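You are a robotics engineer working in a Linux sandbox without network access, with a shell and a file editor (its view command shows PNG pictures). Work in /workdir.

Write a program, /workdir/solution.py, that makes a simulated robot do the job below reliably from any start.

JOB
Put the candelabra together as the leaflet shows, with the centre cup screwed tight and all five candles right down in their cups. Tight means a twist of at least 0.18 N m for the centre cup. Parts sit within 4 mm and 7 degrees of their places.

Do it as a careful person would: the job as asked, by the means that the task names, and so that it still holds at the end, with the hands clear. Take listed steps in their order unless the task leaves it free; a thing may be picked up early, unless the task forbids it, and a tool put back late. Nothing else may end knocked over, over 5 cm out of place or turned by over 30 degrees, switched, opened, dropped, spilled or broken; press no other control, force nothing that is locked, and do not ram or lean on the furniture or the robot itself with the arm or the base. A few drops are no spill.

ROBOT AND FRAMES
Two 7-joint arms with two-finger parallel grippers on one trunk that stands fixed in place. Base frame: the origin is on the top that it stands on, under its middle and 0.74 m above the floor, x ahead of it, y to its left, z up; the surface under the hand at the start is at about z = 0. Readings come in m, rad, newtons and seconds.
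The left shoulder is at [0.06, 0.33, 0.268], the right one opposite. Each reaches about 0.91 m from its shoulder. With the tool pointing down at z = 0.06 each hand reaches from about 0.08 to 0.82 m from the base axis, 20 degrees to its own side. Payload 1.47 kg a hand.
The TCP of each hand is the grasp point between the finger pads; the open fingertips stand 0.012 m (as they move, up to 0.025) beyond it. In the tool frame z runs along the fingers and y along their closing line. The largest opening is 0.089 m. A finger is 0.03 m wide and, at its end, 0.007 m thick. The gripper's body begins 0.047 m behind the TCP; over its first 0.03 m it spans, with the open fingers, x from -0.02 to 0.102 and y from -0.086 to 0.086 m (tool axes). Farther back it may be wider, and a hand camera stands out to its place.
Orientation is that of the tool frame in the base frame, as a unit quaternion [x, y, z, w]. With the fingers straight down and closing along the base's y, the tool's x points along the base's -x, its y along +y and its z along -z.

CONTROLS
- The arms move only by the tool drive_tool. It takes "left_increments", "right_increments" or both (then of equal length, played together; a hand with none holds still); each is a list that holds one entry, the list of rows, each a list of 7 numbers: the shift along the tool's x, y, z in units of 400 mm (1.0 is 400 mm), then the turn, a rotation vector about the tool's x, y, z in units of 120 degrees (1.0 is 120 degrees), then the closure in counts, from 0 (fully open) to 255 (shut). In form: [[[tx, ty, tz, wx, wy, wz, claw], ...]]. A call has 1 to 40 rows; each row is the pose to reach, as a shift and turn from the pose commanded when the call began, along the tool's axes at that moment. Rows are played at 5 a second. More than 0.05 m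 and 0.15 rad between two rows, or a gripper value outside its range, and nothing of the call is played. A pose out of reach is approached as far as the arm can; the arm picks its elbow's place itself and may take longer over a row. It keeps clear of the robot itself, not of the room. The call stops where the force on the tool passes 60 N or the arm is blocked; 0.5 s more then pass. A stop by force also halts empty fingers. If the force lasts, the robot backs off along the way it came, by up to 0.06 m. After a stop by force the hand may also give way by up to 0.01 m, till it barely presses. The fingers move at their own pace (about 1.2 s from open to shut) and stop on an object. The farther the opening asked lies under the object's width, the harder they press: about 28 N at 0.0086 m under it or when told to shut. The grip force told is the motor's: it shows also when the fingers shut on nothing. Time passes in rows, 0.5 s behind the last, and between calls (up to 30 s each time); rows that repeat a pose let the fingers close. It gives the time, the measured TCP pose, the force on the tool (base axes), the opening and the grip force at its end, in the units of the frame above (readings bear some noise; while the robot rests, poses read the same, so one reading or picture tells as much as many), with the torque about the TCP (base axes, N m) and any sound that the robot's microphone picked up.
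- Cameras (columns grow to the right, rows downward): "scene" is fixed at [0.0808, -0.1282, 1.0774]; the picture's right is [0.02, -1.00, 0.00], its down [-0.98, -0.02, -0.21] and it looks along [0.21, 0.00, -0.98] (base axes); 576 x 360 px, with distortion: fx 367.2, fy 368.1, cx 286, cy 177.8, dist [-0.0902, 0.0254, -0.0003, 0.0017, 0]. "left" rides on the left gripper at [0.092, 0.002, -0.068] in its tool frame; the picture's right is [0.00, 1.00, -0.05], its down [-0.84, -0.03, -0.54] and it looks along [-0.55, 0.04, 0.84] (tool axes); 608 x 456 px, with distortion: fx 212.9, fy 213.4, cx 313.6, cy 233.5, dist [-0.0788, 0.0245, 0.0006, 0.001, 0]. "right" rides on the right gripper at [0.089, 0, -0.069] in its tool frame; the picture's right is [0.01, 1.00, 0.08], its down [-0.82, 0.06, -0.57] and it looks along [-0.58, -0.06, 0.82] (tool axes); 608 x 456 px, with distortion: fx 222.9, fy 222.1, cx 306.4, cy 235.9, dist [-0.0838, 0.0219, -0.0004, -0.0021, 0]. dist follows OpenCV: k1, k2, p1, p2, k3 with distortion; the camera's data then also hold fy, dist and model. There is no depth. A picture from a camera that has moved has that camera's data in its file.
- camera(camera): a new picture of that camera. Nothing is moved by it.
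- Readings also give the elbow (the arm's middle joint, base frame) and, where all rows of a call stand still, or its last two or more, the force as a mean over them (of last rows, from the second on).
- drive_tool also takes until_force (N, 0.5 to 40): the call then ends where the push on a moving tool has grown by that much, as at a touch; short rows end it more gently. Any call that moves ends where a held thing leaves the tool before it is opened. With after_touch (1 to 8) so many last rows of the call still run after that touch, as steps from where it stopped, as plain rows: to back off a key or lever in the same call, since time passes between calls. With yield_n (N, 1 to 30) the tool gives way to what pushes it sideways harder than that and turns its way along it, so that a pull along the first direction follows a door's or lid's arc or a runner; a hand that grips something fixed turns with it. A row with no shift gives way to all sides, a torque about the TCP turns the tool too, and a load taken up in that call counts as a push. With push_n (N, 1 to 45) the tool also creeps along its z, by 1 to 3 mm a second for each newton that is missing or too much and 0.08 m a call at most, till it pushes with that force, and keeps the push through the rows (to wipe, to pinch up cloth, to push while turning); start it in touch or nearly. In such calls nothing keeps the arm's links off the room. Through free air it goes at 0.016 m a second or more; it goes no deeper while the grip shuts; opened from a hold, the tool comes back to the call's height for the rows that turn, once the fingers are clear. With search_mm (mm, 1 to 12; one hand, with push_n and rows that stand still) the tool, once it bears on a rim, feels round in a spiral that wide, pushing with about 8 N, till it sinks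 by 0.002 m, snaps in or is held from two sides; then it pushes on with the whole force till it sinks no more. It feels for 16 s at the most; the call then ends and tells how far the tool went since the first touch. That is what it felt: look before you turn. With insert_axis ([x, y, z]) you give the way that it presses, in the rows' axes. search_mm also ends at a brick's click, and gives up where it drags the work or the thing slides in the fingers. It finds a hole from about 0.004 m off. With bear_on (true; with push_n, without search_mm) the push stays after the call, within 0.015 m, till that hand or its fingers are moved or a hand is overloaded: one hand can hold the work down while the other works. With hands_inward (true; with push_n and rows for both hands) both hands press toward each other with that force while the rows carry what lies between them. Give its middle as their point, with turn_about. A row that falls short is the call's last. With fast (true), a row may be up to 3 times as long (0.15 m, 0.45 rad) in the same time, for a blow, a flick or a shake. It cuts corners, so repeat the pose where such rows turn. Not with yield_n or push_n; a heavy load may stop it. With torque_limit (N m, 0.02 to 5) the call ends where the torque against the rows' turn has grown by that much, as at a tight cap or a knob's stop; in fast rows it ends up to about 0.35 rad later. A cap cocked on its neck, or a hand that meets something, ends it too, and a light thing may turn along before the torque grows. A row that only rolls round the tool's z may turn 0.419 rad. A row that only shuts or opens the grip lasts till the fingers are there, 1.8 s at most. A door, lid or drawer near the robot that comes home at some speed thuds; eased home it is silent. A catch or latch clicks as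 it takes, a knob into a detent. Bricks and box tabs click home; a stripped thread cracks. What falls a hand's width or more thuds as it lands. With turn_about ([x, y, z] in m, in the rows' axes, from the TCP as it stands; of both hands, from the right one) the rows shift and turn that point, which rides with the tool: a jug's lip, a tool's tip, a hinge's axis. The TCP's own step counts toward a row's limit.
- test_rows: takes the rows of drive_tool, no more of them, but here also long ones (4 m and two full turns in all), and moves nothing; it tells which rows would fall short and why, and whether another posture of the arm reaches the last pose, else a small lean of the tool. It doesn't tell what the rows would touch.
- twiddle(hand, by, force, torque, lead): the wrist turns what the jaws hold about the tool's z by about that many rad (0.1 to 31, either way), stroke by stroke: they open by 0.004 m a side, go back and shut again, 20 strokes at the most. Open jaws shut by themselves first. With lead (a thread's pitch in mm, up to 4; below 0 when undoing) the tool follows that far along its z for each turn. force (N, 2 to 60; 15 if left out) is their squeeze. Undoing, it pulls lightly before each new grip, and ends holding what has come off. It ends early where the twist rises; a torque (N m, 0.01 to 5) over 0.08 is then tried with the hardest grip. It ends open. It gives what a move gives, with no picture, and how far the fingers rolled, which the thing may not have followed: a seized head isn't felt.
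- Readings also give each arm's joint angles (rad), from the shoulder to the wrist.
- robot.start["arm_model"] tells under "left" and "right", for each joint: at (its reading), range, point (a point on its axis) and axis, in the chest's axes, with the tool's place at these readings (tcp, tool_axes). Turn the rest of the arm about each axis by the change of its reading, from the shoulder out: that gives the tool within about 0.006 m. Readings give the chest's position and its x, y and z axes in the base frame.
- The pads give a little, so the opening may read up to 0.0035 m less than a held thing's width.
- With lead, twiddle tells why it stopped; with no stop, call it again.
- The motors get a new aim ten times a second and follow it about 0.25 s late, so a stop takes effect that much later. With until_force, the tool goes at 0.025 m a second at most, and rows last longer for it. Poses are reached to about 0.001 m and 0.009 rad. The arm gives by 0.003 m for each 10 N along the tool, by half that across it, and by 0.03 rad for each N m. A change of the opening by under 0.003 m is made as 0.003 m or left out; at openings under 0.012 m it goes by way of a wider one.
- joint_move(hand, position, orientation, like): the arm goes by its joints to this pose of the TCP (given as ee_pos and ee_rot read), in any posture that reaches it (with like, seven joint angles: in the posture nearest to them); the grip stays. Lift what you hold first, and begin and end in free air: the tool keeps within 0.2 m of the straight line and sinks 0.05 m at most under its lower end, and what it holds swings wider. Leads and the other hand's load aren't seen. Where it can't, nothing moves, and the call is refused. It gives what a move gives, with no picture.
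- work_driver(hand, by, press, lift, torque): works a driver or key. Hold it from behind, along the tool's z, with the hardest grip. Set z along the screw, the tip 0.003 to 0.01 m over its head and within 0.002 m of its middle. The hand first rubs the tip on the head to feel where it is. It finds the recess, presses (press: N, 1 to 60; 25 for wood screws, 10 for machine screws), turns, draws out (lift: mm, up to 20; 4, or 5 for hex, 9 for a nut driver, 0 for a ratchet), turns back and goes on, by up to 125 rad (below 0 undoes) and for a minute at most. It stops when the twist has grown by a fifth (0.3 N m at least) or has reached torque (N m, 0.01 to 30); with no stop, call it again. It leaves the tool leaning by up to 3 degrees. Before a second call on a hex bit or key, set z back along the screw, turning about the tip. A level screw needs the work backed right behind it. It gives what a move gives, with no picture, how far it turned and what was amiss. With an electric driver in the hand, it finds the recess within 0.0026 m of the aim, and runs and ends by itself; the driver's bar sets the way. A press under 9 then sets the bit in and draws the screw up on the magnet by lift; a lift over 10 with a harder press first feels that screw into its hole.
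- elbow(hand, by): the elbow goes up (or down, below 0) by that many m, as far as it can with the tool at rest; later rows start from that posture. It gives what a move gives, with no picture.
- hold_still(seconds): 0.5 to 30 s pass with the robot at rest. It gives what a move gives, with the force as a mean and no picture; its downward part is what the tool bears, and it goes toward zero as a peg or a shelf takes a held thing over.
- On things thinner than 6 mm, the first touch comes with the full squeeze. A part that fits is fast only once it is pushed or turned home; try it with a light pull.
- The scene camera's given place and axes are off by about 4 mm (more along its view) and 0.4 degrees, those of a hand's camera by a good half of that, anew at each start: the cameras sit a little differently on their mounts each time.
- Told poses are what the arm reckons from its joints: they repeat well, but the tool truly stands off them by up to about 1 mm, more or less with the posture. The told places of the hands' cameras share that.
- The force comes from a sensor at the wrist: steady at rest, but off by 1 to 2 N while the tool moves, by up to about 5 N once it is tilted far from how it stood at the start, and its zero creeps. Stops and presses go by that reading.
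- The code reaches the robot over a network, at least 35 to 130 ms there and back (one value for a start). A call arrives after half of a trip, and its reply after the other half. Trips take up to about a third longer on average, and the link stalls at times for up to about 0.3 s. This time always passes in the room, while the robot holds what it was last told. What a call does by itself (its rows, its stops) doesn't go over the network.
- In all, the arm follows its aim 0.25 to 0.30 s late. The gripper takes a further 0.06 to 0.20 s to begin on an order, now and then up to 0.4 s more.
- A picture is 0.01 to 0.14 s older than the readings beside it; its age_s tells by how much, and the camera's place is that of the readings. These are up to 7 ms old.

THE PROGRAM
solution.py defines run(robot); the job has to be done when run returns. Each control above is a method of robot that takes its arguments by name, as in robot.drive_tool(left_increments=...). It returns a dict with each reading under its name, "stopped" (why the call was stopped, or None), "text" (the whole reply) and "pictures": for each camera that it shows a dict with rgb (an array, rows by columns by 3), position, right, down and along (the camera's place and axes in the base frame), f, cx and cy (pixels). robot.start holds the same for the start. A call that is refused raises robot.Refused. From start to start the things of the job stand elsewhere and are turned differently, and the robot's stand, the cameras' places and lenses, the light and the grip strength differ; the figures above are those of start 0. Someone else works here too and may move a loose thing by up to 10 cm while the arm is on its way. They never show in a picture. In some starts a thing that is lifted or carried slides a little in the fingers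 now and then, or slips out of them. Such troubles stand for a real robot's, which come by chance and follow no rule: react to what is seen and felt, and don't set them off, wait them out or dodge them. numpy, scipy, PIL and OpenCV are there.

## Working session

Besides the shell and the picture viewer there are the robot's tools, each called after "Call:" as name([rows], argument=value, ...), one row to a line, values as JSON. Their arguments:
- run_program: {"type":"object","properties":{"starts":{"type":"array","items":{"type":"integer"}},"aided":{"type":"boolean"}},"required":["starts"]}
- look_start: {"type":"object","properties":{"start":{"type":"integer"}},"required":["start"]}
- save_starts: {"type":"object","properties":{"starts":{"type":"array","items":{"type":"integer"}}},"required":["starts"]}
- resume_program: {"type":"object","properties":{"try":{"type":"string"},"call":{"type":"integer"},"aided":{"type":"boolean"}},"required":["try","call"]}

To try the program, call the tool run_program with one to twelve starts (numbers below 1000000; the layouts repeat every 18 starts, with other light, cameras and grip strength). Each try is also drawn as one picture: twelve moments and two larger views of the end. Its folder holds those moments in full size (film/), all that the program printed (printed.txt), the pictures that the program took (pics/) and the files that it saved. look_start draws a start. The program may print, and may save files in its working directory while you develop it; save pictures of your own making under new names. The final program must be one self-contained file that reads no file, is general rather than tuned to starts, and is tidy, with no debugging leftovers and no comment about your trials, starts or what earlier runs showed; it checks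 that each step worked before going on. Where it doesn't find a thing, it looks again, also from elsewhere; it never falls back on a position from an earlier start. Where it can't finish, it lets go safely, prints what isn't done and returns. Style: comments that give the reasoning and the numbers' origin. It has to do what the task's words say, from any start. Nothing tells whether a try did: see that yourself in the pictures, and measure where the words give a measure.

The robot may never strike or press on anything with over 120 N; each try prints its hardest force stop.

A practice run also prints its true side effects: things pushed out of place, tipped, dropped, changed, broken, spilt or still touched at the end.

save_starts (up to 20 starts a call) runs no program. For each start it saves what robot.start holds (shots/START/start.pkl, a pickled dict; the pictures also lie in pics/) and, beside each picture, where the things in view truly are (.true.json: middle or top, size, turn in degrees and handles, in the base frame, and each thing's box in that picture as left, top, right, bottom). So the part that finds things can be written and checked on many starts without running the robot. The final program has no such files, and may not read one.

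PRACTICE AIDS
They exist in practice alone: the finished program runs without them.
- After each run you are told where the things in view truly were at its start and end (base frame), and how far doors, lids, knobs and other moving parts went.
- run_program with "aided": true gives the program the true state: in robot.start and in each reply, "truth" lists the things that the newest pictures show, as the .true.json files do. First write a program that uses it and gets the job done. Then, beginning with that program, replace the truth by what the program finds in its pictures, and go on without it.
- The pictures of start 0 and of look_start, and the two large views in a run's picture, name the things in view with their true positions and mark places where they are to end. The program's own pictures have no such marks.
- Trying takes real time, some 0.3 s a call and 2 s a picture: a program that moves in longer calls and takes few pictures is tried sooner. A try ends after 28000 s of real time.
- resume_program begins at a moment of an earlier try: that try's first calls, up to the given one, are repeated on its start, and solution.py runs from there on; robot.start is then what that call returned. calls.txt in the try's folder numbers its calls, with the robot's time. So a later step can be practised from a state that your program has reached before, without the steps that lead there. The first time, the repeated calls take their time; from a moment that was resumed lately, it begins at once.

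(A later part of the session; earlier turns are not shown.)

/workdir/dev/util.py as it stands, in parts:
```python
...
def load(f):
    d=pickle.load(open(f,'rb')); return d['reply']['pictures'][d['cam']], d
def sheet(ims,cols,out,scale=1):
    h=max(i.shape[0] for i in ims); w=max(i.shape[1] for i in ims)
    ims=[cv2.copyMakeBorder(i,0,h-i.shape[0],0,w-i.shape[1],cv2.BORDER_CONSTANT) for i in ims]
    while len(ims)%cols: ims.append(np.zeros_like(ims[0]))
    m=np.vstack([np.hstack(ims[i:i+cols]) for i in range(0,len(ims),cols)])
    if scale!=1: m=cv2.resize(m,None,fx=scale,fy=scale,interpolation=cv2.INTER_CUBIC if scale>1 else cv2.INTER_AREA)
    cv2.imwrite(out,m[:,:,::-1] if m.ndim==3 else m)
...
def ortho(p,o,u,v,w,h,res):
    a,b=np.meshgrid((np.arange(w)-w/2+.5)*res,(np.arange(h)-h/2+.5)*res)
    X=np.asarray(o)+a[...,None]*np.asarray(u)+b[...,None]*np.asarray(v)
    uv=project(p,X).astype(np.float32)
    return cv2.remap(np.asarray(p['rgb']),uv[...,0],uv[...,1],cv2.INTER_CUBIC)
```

View /workdir/view/a.png

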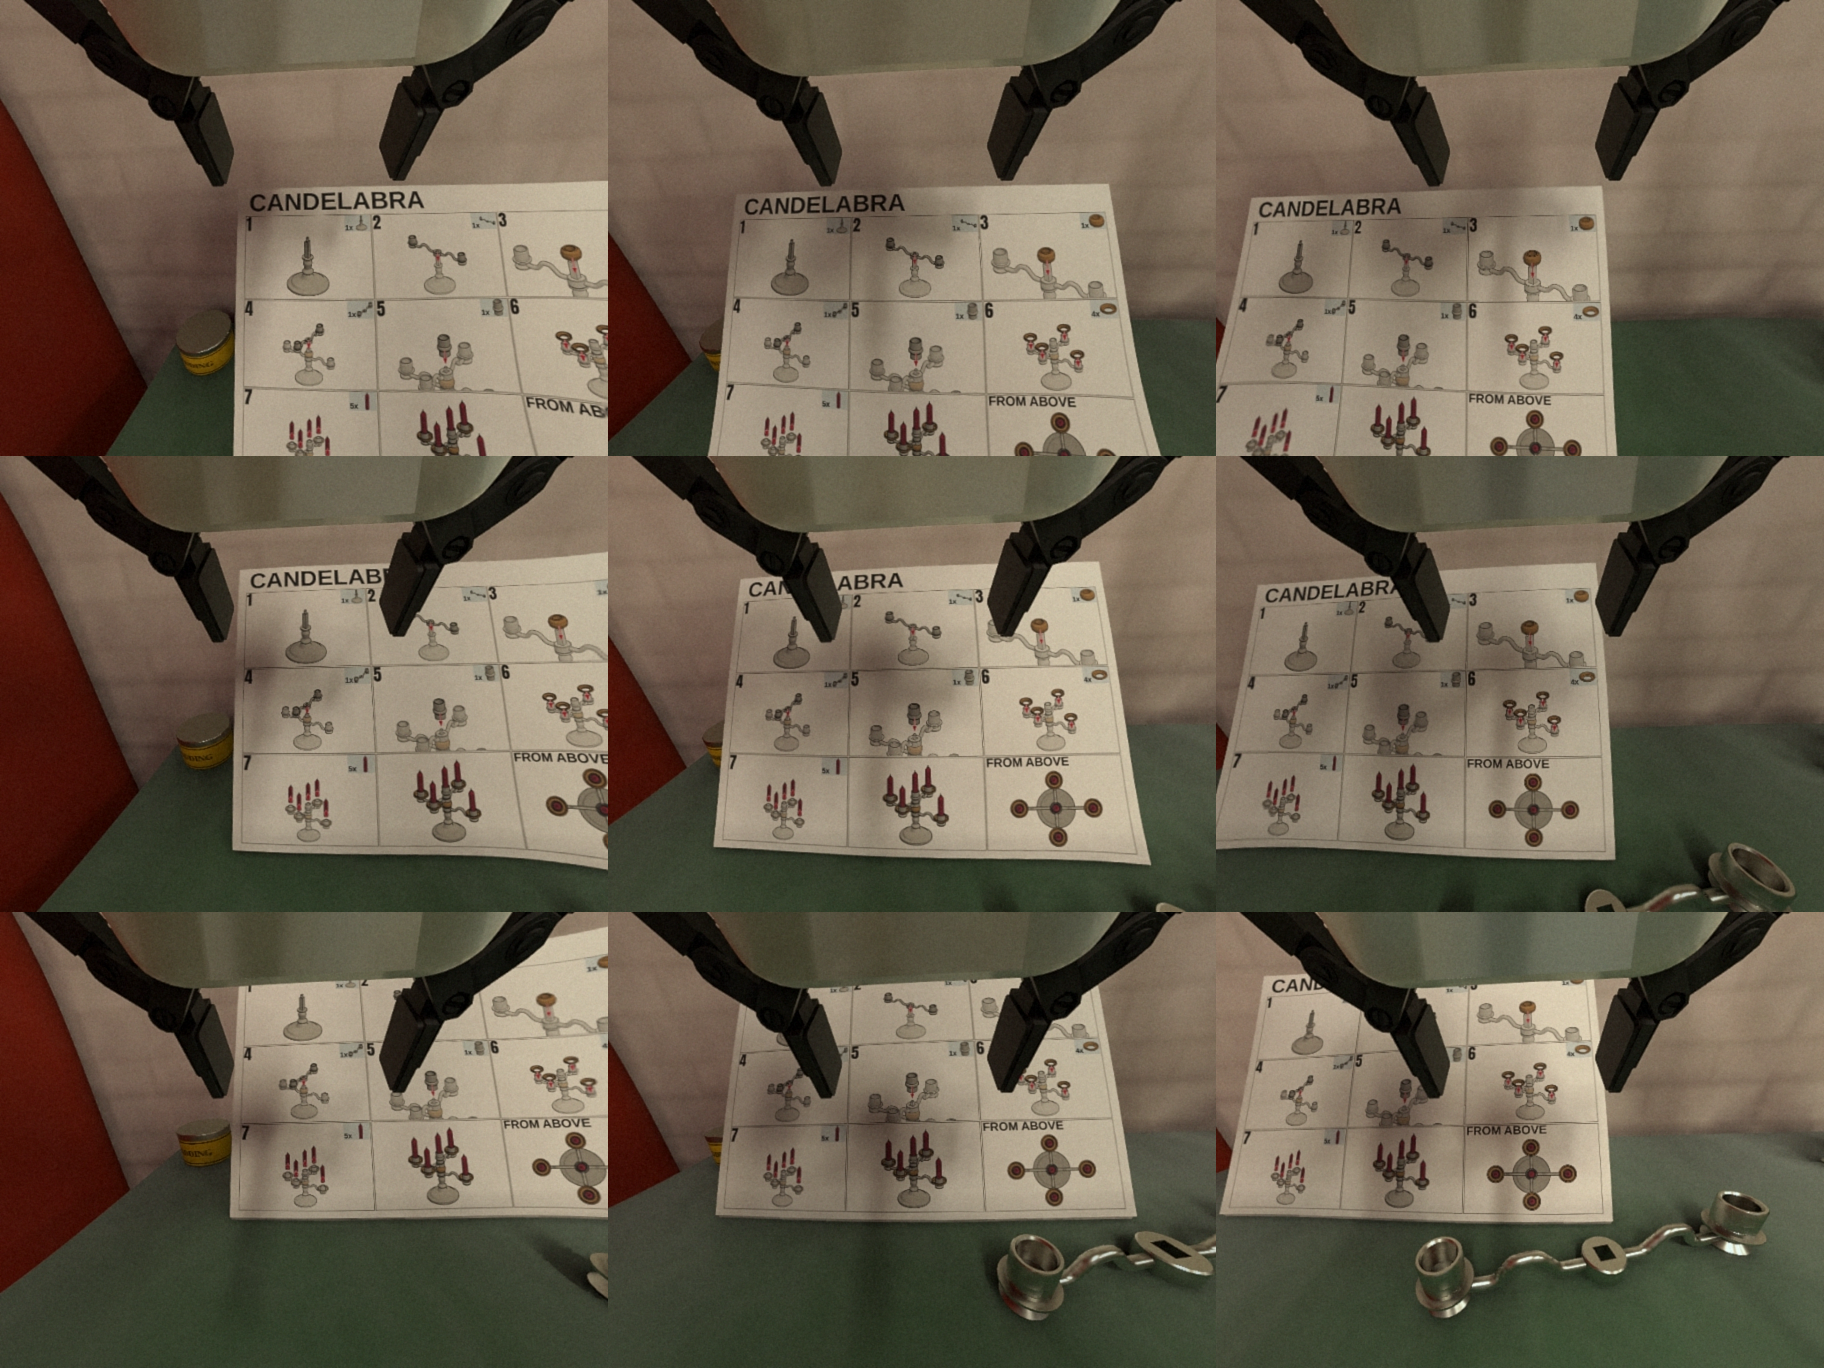

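View /workdir/view/b.png

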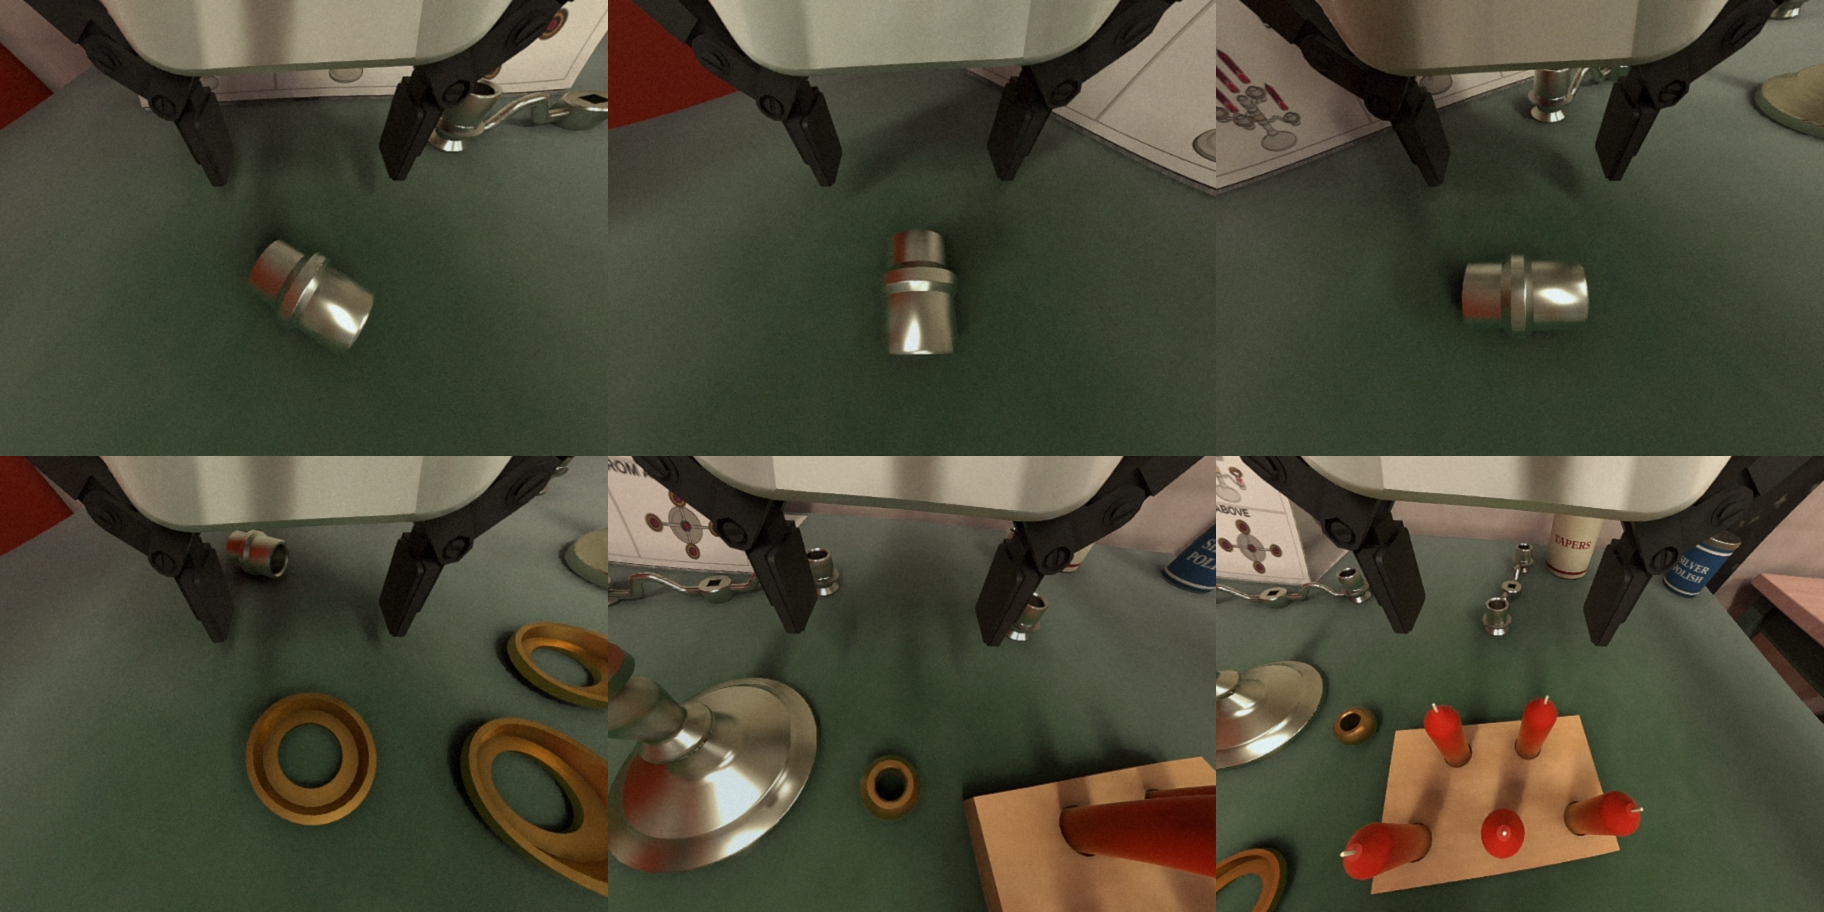

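View /workdir/view/c.png

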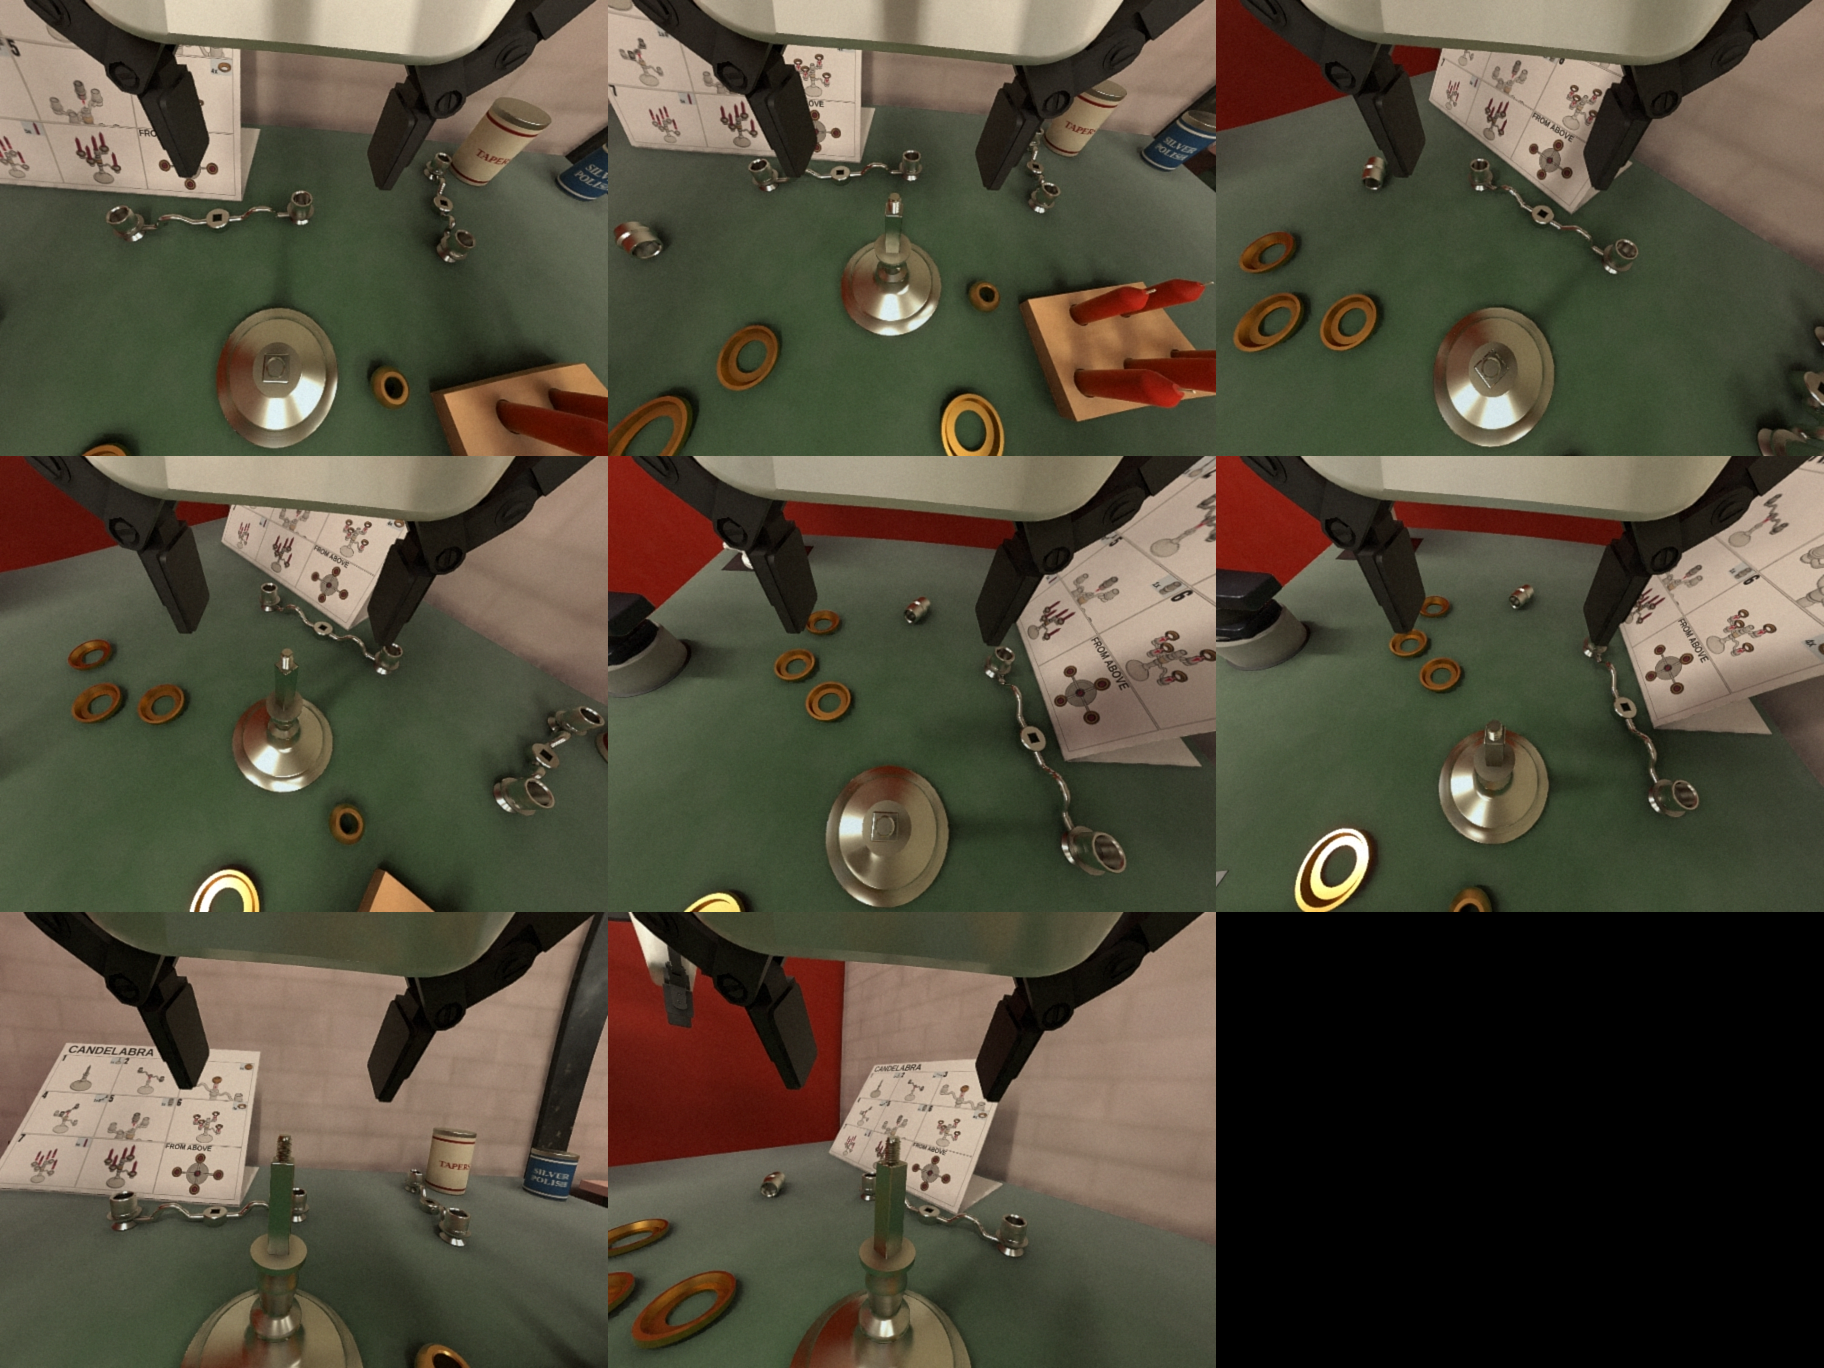

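```bash
cd /workdir; python3 -c "
import sys; sys.path.insert(0,'dev')
from util import *
fs=sorted(glob.glob('runs/003_start0/snap*pkl'))
ims=[load(f)[0]['rgb'][::-1,::-1] for f in fs]
sheet([ims[5][100:410,100:550]],1,'view/a.png',4)
p=load(fs[20])[0]; q=load(fs[21])[0]
def grid(im,res,o=(0,0),step=0.01):
    im=im.copy(); h,w=im.shape[:2]
    for k in range(-30,31):
        x=int(round(w/2+k*step/res)); y=int(round(h/2+k*step/res))
        cv2.line(im,(x,0),(x,8),(255,255,0),1); cv2.line(im,(0,y),(8,y),(255,255,0),1)
        cv2.putText(im,str(int(round((o[1]-k*step)*1000))),(10,y+4),0,0.4,(255,255,0))
        cv2.putText(im,str(int(round((o[0]+k*step)*1000))),(x-6,22),0,0.4,(255,255,0))
        for j in range(-30,31): cv2.circle(im,(x,int(round(h/2+j*step/res))),1,(0,255,255),-1)
    return im
a=grid(ortho(p,[0.37,-0.183,0.1],[0,-1,0],[0,0,-1],800,1100,0.000125),0.000125,(0,0.1))
b=grid(ortho(q,[0.37,-0.183,0.1],[.7071,-.7071,0],[0,0,-1],800,1100,0.000125),0.000125,(0,0.1))
sheet([a,b],2,'view/b.png')
print(p['position'],q['position'])
"
cat >> dev/util.py <<'EOF'
def grid(im,res,o=(0,0),step=0.01):
    im=im.copy(); h,w=im.shape[:2]
    for k in range(-30,31):
        x=int(round(w/2+k*step/res)); y=int(round(h/2+k*step/res))
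        cv2.line(im,(x,0),(x,8),(255,255,0),1); cv2.line(im,(0,y),(8,y),(255,255,0),1)
        cv2.putText(im,str(int(round((o[1]-k*step)*1000))),(10,y+4),0,0.4,(255,255,0))
        cv2.putText(im,str(int(round((o[0]+k*step)*1000))),(x-6,22),0,0.4,(255,255,0))
        for j in range(-30,31): cv2.circle(im,(x,int(round(h/2+j*step/res))),1,(0,255,255),-1)
    return im
EOF
pip list 2>/dev/null | head -80; which gcc g++ cc clang
```

```text
[ 0.2599 -0.1831  0.1838] [ 0.2922 -0.2606  0.1853]which: no gcc in (/usr/local/sbin:/usr/local/bin:/usr/sbin:/usr/bin:/sbin:/bin)
which: no g++ in (/usr/local/sbin:/usr/local/bin:/usr/sbin:/usr/bin:/sbin:/bin)
which: no cc in (/usr/local/sbin:/usr/local/bin:/usr/sbin:/usr/bin:/sbin:/bin)
which: no clang in (/usr/local/sbin:/usr/local/bin:/usr/sbin:/usr/bin:/sbin:/bin)
```

View /workdir/view/a.png

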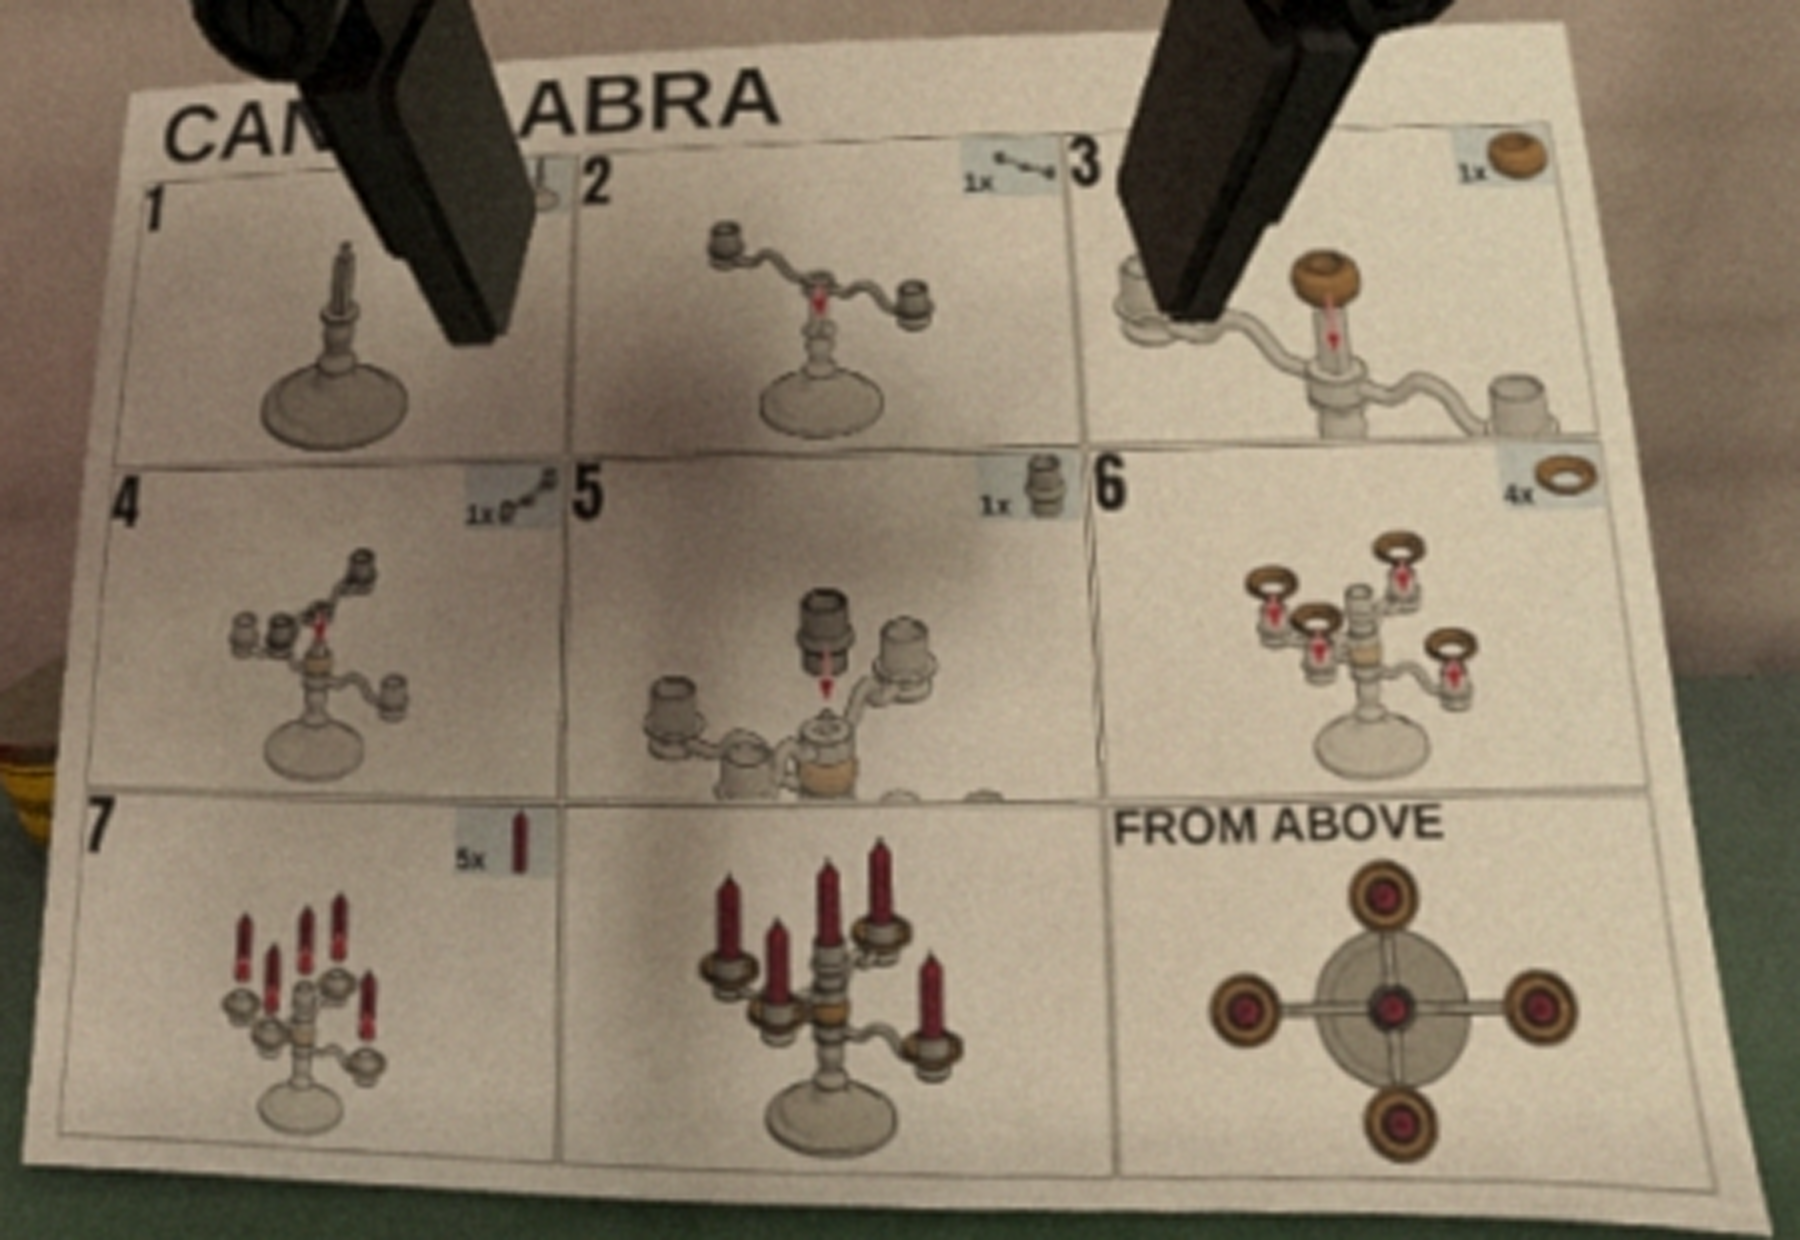

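View /workdir/view/b.png

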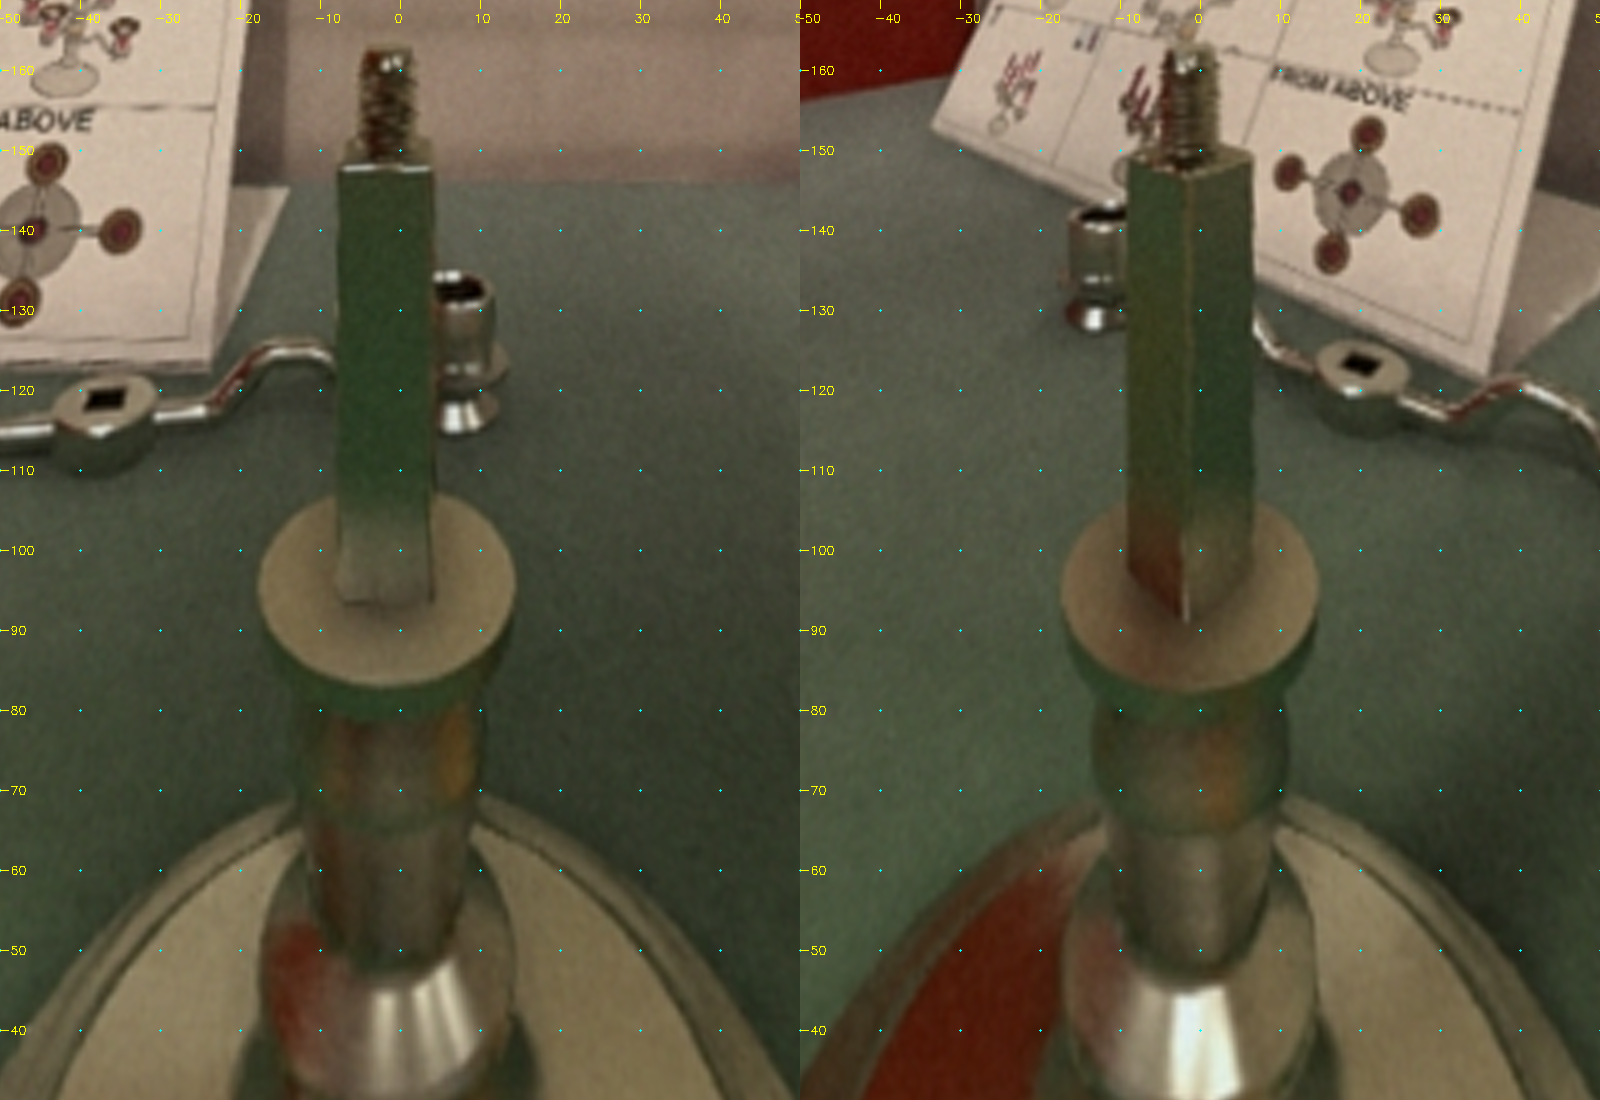

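```bash
cd /workdir; cat > dev/base0.py <<'EOF'
import pickle, time
import numpy as np, cv2
from scipy.spatial.transform import Rotation as Rot
np.set_printoptions(suppress=True, precision=4, linewidth=200)
Rz = lambda a: Rot.from_euler('z', a).as_matrix()
Ry = lambda a: Rot.from_euler('y', a).as_matrix()
Rx = lambda a: Rot.from_euler('x', a).as_matrix()
rad = np.radians
def down(yaw, tilt=0):
    return Rz(yaw) @ Ry(-tilt) @ np.diag([-1., 1., -1.])

class Kin:
    def __init__(s, start, h):
        m = start['arm_model'][h]; C = np.array(start['chest axes']); c = np.array(start['chest position'])
        s.at = np.array(m['at']); s.lim = np.array(m['range']); s.pt = np.array(m['point']) + c; s.ax = np.array(m['axis'])
        s.ax /= np.linalg.norm(s.ax, axis=1)[:, None]
        s.tcp = np.array(m['tcp']) + c; s.R = np.array(m['tool_axes']).T; s.sg = 1 if h == 'right' else -1
    def fk(s, q):
        R = np.eye(3); t = np.zeros(3); P = []; A = []
        for i, Q in enumerate(Rot.from_rotvec(s.ax * (q - s.at)[:, None]).as_matrix()):
            P.append(R @ s.pt[i] + t); A.append(R @ s.ax[i])
            t = t + R @ (s.pt[i] - Q @ s.pt[i]); R = R @ Q
        return R @ s.tcp + t, R @ s.R, np.array(P), np.array(A)
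    def ik(s, p, R, q=None):
        if q is None:
            w = p - R[:, 2] * 0.25
            phi = np.arctan2(*(w - s.pt[0])[1::-1]); yaw = np.arctan2(-R[0, 1], R[1, 1])
            q = np.array([s.sg * phi, 0, 0, 1.2, 0, 1.2, ((s.sg * (phi - yaw)) % (2 * np.pi)) - np.pi])
        q = np.array(q, float)
        for it in range(200):
            x, X, P, A = s.fk(q)
            e = np.r_[p - x, 0.3 * Rot.from_matrix(R @ X.T).as_rotvec()]
            if np.linalg.norm(e) < 1e-5: break
            J = np.vstack([np.cross(A, x - P).T, 0.3 * A.T]); J[:, 2] = 0
            d = J.T @ np.linalg.solve(J @ J.T + 1e-4 * np.eye(6), e)
            q += d * min(1, 0.3 / np.abs(d).max())
        return q

class Rig:
    def __init__(s, robot):
        s.robot = robot; s.r = robot.start; s.claw = {'left': 0, 'right': 0}; s.n = 0
        st = robot.start if 'arm_model' in robot.start else None
        if st: s.kin = {h: Kin(st, h) for h in s.claw}
        s.truth = robot.start.get('truth')
    def pose(s, h):
        return np.array(s.r[h + '_ee_pos']), Rot.from_quat(s.r[h + '_ee_rot']).as_matrix()
    def show(s, h, tag='', p=None, R=None):
        p1, R1 = s.pose(h)
        e = '' if p is None else f"err {((p1 - p) * 1000).round(1)} {np.degrees(Rot.from_matrix(R1 @ R.T).as_rotvec()).round(1)}"
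        extra = {k: v for k, v in s.r.items() if not k.startswith(('left', 'right', 'chest')) and k not in ('text', 'pictures', 'truth', 'time', 'stopped')}
        print(tag, h[0], p1, e, 'F', s.r[h + '_ft_force'], 'M', s.r[h+'_moment'], 'op', s.r[h+'_opening'], s.r[h+'_finger_force'], 'q', np.round(s.r[h + '_joint angles'], 2), 't', s.r['time'], s.r['stopped'] or '', extra or '')
    def path(s, h, poses, hold=0, tag='mv', **kw):
        while poses:
            part, poses = poses[:40 - hold], poses[40 - hold:]
            p0, R0 = s.pose(h); rows = []; last = np.zeros(3)
            for p, R in part:
                w = Rot.from_matrix(R0.T @ R).as_rotvec()
                rows.append([float(x) for x in [*(R0.T @ (p - p0) / 0.4), *(w / rad(120)), s.claw[h]]])
            s.r = s.robot.drive_tool(**{h + '_increments': [rows + [rows[-1]] * hold]}, **kw)
            s.show(h, tag, p, R)
        return s.r
    def move(s, h, p=None, R=None, claw=None, step=0.04, astep=0.14, **kw):
        p0, R0 = s.pose(h)
        p = p0 if p is None else np.array(p, float); R = R0 if R is None else R
        if claw is not None: s.claw[h] = claw
        w = Rot.from_matrix(R0.T @ R).as_rotvec()
        n = int(max(1, np.ceil(np.linalg.norm(p - p0) / step), np.ceil(np.linalg.norm(w) / astep)))
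        return s.path(h, [(p0 + (p - p0) * k / n, R0 @ Rot.from_rotvec(w * k / n).as_matrix()) for k in range(1, n + 1)], **kw)
    def go(s, h, p, R, **kw):
        """straight line, yaw the way round that joint 7 allows"""
        p0, R0 = s.pose(h); p = np.array(p, float)
        sg = 1 if h == 'right' else -1; sh = np.array([0.06, -0.33 * sg])
        def split(R):
            z = R[:, 2]; a = np.cross([0, 0, -1], z); n = np.linalg.norm(a)
            sw = a / max(n, 1e-9) * np.arctan2(n, -z[2])
            D = Rot.from_rotvec(-sw).as_matrix() @ R
            return sw, np.arctan2(-D[0, 1], D[1, 1])
        s0, y0 = split(R0); s1, y1 = split(R)
        ph = lambda p, R: np.arctan2(*((p - 0.25 * R[:, 2])[:2] - sh)[::-1])
        j0 = sg * (ph(p0, R0) - y0) - np.pi; j0 += 2 * np.pi * np.round((s.r[h + '_joint angles'][6] - j0) / (2 * np.pi))
        j1 = (sg * (ph(p, R) - y1)) % (2 * np.pi) - np.pi
        dy = ph(p, R) - ph(p0, R0) - sg * (j1 - j0)
        n = int(max(1, np.ceil(np.linalg.norm(p - p0) / 0.04), np.ceil((abs(dy) + np.linalg.norm(s1 - s0)) / 0.14)))
        return s.path(h, [(p0 + (p - p0) * k / n, Rot.from_rotvec(s0 + (s1 - s0) * k / n).as_matrix() @ down(y0 + dy * k / n)) for k in range(1, n + 1)], tag='go', **kw)
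    def jm(s, h, p, R):
        q = s.kin[h].ik(np.array(p), R)
        s.r = s.robot.joint_move(hand=h, position=[float(x) for x in p], orientation=Rot.from_matrix(R).as_quat().tolist(), like=q.tolist())
        print('like', q.round(2)); s.show(h, 'jm', np.array(p), R)
    def snap(s, cam, tag):
        r = s.robot.camera(camera=cam)
        s.n += 1; s.truth = r.get('truth')
        pickle.dump({'cam': cam, 'reply': r, 'state': {k: v for k, v in s.r.items() if k != 'pictures'}}, open(f'snap_{s.n:03d}_{tag}.pkl', 'wb'))
        return r
    def tr(s, name):
        return [t for t in s.truth if name in t['name']]
EOF
cat dev/base0.py > solution.py; cat >> solution.py <<'EOF'

def run(robot):
    g = Rig(robot)
    h = 'left'
    g.go('right', [0.3, -0.45, 0.3], down(rad(-90)))
    g.jm(h, [0.35, 0.3, 0.3], down(rad(90)))
    g.move(h, hold=10)
    def view(x, yaw, tilt, dist, tag, el=None, zs=0.22):
        R = down(rad(yaw), rad(tilt))
        a = rad(20 if el is None else el)
        cam = np.array(x) - R @ np.array([-np.sin(a), 0, np.cos(a)]) * dist
        p = cam - R @ np.array([0.09, 0, -0.067])
        p0, R0 = g.pose(h)
        if zs:
            g.move(h, [*p0[:2], zs]); g.go(h, [*p[:2], zs], R)
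        g.go(h, p, R, hold=2)
        g.snap(h, tag)
    pan = [0.474, 0.256, 0]
    for yaw, tilt, d in ((30, 0, 0.15), (90, 0, 0.15), (150, 0, 0.15), (210, 0, 0.15), (270, 0, 0.15), (330, 0, 0.15), (330, -30, 0.15), (270, 25, 0.15), (270, 0, 0.3), (270, 0, 0.11)):
        view(pan, yaw, tilt, d, 'pan')
    view(pan, 270, 25, 0.15, 'panside', el=47)
    view([0.385, 0.225, 0.005], 270, 25, 0.125, 'beadside', el=45)
    view([0.385, 0.225, 0.005], 270, -30, 0.13, 'beadtop', el=30)
    c = np.array([0.599, 0.157, 0.015]); u = np.array([np.cos(rad(44)), np.sin(rad(44)), 0])
    for k in (0.115, 0.06, 0):
        view(c + k * u, -46, 25, 0.11, 'longside', el=40)
    for k in (0.115, 0):
        view(c + k * u, 224, 0, 0.11, 'longtop', el=0)
    f = np.array([0.325, 0.072, -0.006])
    view(f + [0, 0, 0.15], 270, 0, 0.06, 'foottop', el=0)
    view(f + [0, 0, 0.15], 270, 0, 0.1, 'foottop', el=0)
    view(f + [0, 0, 0.06], 270, 50, 0.2, 'footside', el=30)
    view(f + [0, 0, 0.13], 270, 60, 0.12, 'footside', el=25)
    g.move(h, g.pose(h)[0] + [0, 0, 0.08])
    g.go(h, [0.3, 0.45, 0.3], down(rad(270)))
    h = 'right'
    view([0.319, -0.063, 0.017], 180, 0, 0.13, 'cuptop', el=0, zs=0.25)
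    view([0.319, -0.063, 0.017], 150, 15, 0.13, 'cupside', el=40, zs=0.25)
    view([0.403, -0.141, 0.015], 157, 20, 0.13, 'shortside', el=40, zs=0.25)
    view([0.403, -0.141, 0.015], 247, 0, 0.13, 'shorttop', el=0, zs=0.25)
    view([0.184, -0.12, 0.07], 160, 25, 0.18, 'candles', el=35, zs=0.25)
    g.snap('scene', 'scene')
EOF
```

```text
(no output)
```

Call:
run_program(starts=[5], aided=true)

```text
start 5: the program ran to its end; ended at 157 s after 114 calls; force stops 0; side effects: none; picture: runs/004_start5/film.png
truly, at the start (base frame, m): long branch middle [0.599, 0.157, 0.015], turned 44.0 degrees; spacer bead middle [0.385, 0.225, 0.005], turned 91.0 degrees; short branch middle [0.403, -0.141, 0.015], turned 67.0 degrees; drip pan middle [0.204, 0.233, -0.001], turned -156.0 degrees; drip pan middle [0.433, 0.049, -0.001], turned 130.0 degrees; drip pan middle [0.474, 0.256, -0.001], turned -135.0 degrees; drip pan middle [0.455, 0.165, -0.001], turned 88.0 degrees; red candle middle [0.198, -0.054, 0.048], turned -37.0 degrees; red candle middle [0.161, -0.101, 0.048], turned -159.0 degrees; red candle middle [0.123, -0.148, 0.048], turned -179.0 degrees; red candle middle [0.226, -0.115, 0.048], turned 140.0 degrees; red candle middle [0.189, -0.162, 0.048], turned 6.0 degrees; centre cup middle [0.319, -0.063, 0.017], turned -112.0 degrees; candelabra foot middle [0.325, 0.072, 0.074], turned -91.0 degrees; candle holder block middle [0.184, -0.12, 0.006], turned -128.0 degrees; leaflet middle [0.725, 0.056, 0.126], turned -135.0 degrees
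truly, at the end (base frame, m): long branch middle [0.595, 0.153, 0.015], turned 44.0 degrees; spacer bead middle [0.385, 0.225, 0.005], turned 91.0 degrees; short branch middle [0.403, -0.141, 0.015], turned 67.0 degrees; drip pan middle [0.204, 0.233, -0.001], turned -156.0 degrees; drip pan middle [0.433, 0.049, -0.001], turned 130.0 degrees; drip pan middle [0.474, 0.256, -0.001], turned -135.0 degrees; drip pan middle [0.455, 0.165, -0.001], turned 88.0 degrees; red candle middle [0.198, -0.054, 0.048], turned -37.0 degrees; red candle middle [0.161, -0.101, 0.048], turned -159.0 degrees; red candle middle [0.124, -0.148, 0.048], turned -179.0 degrees; red candle middle [0.226, -0.115, 0.048], turned 137.0 degrees; red candle middle [0.189, -0.162, 0.048], turned 6.0 degrees; centre cup middle [0.319, -0.063, 0.017], turned -112.0 degrees; candle holder block middle [0.184, -0.12, 0.006], turned -128.0 degrees; candelabra foot middle [0.325, 0.072, 0.074], turned -91.0 degrees; wax taper tin middle [0.261, -0.414, 0.06], turned -110.0 degrees
.0621  0.2478] err [-0.3  0.9 -2.2] [-0.3  0.2  0.1] F [-0.2, 0.1, -0.1] M [-0.01, -0.05, 0.0] op 0.0888 0.1 q [-0.18 -0.96  0.87  2.42  0.67  1.49  0.35] t 128.7  
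go r [ 0.2295 -0.0628  0.0873] err [0.5 0.2 7.3] [-0.5 -0.1 -0.1] F [-4.0, -3.2, 17.7] M [-0.32, -0.01, -0.1] op 0.0835 0.1 q [-0.26 -0.86  1.31  2.68  1.    1.04  0.27] t 130.6  
mv r [ 0.2289 -0.0646  0.2428] err [-0.6 -1.8 -7.2] [ 0.7 -0.   0.1] F [-0.3, 0.0, -0.2] M [0.0, -0.06, -0.01] op 0.0888 0.1 q [-0.16 -0.97  0.87  2.45  0.68  1.47  0.35] t 132.3  
go r [ 0.3216 -0.0638  0.2508] err [0.7 0.3 0.8] [-0.2  0.  -0. ] F [0.1, -0.9, 0.0] M [0.1, 0.0, -0.04] op 0.0888 0.1 q [-0.6  -0.59  1.02  2.2   0.68  1.52  0.69] t 134.2  
go r [ 0.3203 -0.0646  0.0495] err [-0.6 -0.5 -0.6] [-0.1  0.  -0. ] F [-0.3, -0.6, 0.1] M [0.06, -0.04, -0.03] op 0.0888 0.1 q [-1.1  -0.45  1.79  2.46  0.91  0.92  0.53] t 136.3  
mv r [ 0.3204 -0.0648  0.2502] err [ 0.1 -0.2  0.2] [ 0.2 -0.2 -0.2] F [0.2, -0.5, 0.3] M [0.05, 0.03, -0.02] op 0.0888 0.2 q [-0.56 -0.57  1.    2.22  0.67  1.49  0.71] t 138.2  
go r [ 0.4072 -0.1424  0.2492] err [-0.5  0.6 -0.8] [0.2 0.1 0. ] F [-0.4, -1.1, 0.3] M [0.12, -0.06, -0.07] op 0.0888 0.0 q [-0.83 -0.16  1.12  2.03  0.36  1.47  0.58] t 140.2  
go r [ 0.4081 -0.1438  0.048 ] err [ 0.4 -0.8  0.2] [-0.4  0.1  0.1] F [-0.4, -0.3, 0.2] M [0.01, -0.06, -0.04] op 0.0888 0.1 q [-0.58  0.43  0.97  2.29 -0.14  0.86  0.9 ] t 143.2  
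mv r [ 0.408  -0.1453  0.2498] err [-0.1 -1.5 -0.2] [-0.  -0.2  0. ] F [-0.1, -0.6, -0.1] M [0.05, 0.0, -0.04] op 0.0888 0.1 q [-0.85 -0.16  1.13  2.03  0.36  1.48  0.57] t 145.0  
go r [ 0.3676 -0.2231  0.2501] err [-0.2  0.7  0.1] [ 0.3  0.2 -0.1] F [-0.3, 0.5, -0.4] M [-0.07, -0.05, 0.0] op 0.0888 0.0 q [-0.4  -0.63  0.6   2.44  0.36  1.27 -1.18] t 148.4  
go r [ 0.3687 -0.2242  0.0782] err [ 0.9 -0.4  0.2] [0.2 0.1 0.2] F [-0.1, -0.2, 0.4] M [0.02, -0.03, 0.0] op 0.0888 0.0 q [-0.48 -0.28  0.85  2.73  0.37  0.63 -1.12] t 150.3  
mv r [ 0.3674 -0.2239  0.2498] err [-1.3  0.3 -0.2] [ 0.1 -0.1 -0. ] F [-0.1, -0.3, -0.2] M [0.04, -0.03, 0.0] op 0.0888 0.0 q [-0.41 -0.64  0.6   2.44  0.37  1.27 -1.18] t 152.0  
go r [ 0.2275 -0.1352  0.2499] err [ 0.3  0.5 -0.1] [-0.4 -0.1 -0.2] F [-0.3, -1.3, 0.0] M [0.14, -0.03, -0.1] op 0.0888 0.0 q [-0.57 -0.9   0.81  2.42  0.72  1.88  0.29] t 155.3  
go r [ 0.2278 -0.1357  0.1374] err [0.6 0.  0.1] [0.1 0.1 0.2] F [-0.3, -1.3, 0.3] M [0.14, -0.05, -0.1] op 0.0888 0.1 q [-0.6  -0.86  1.06  2.64  0.9   1.59  0.2 ] t 156.9
```

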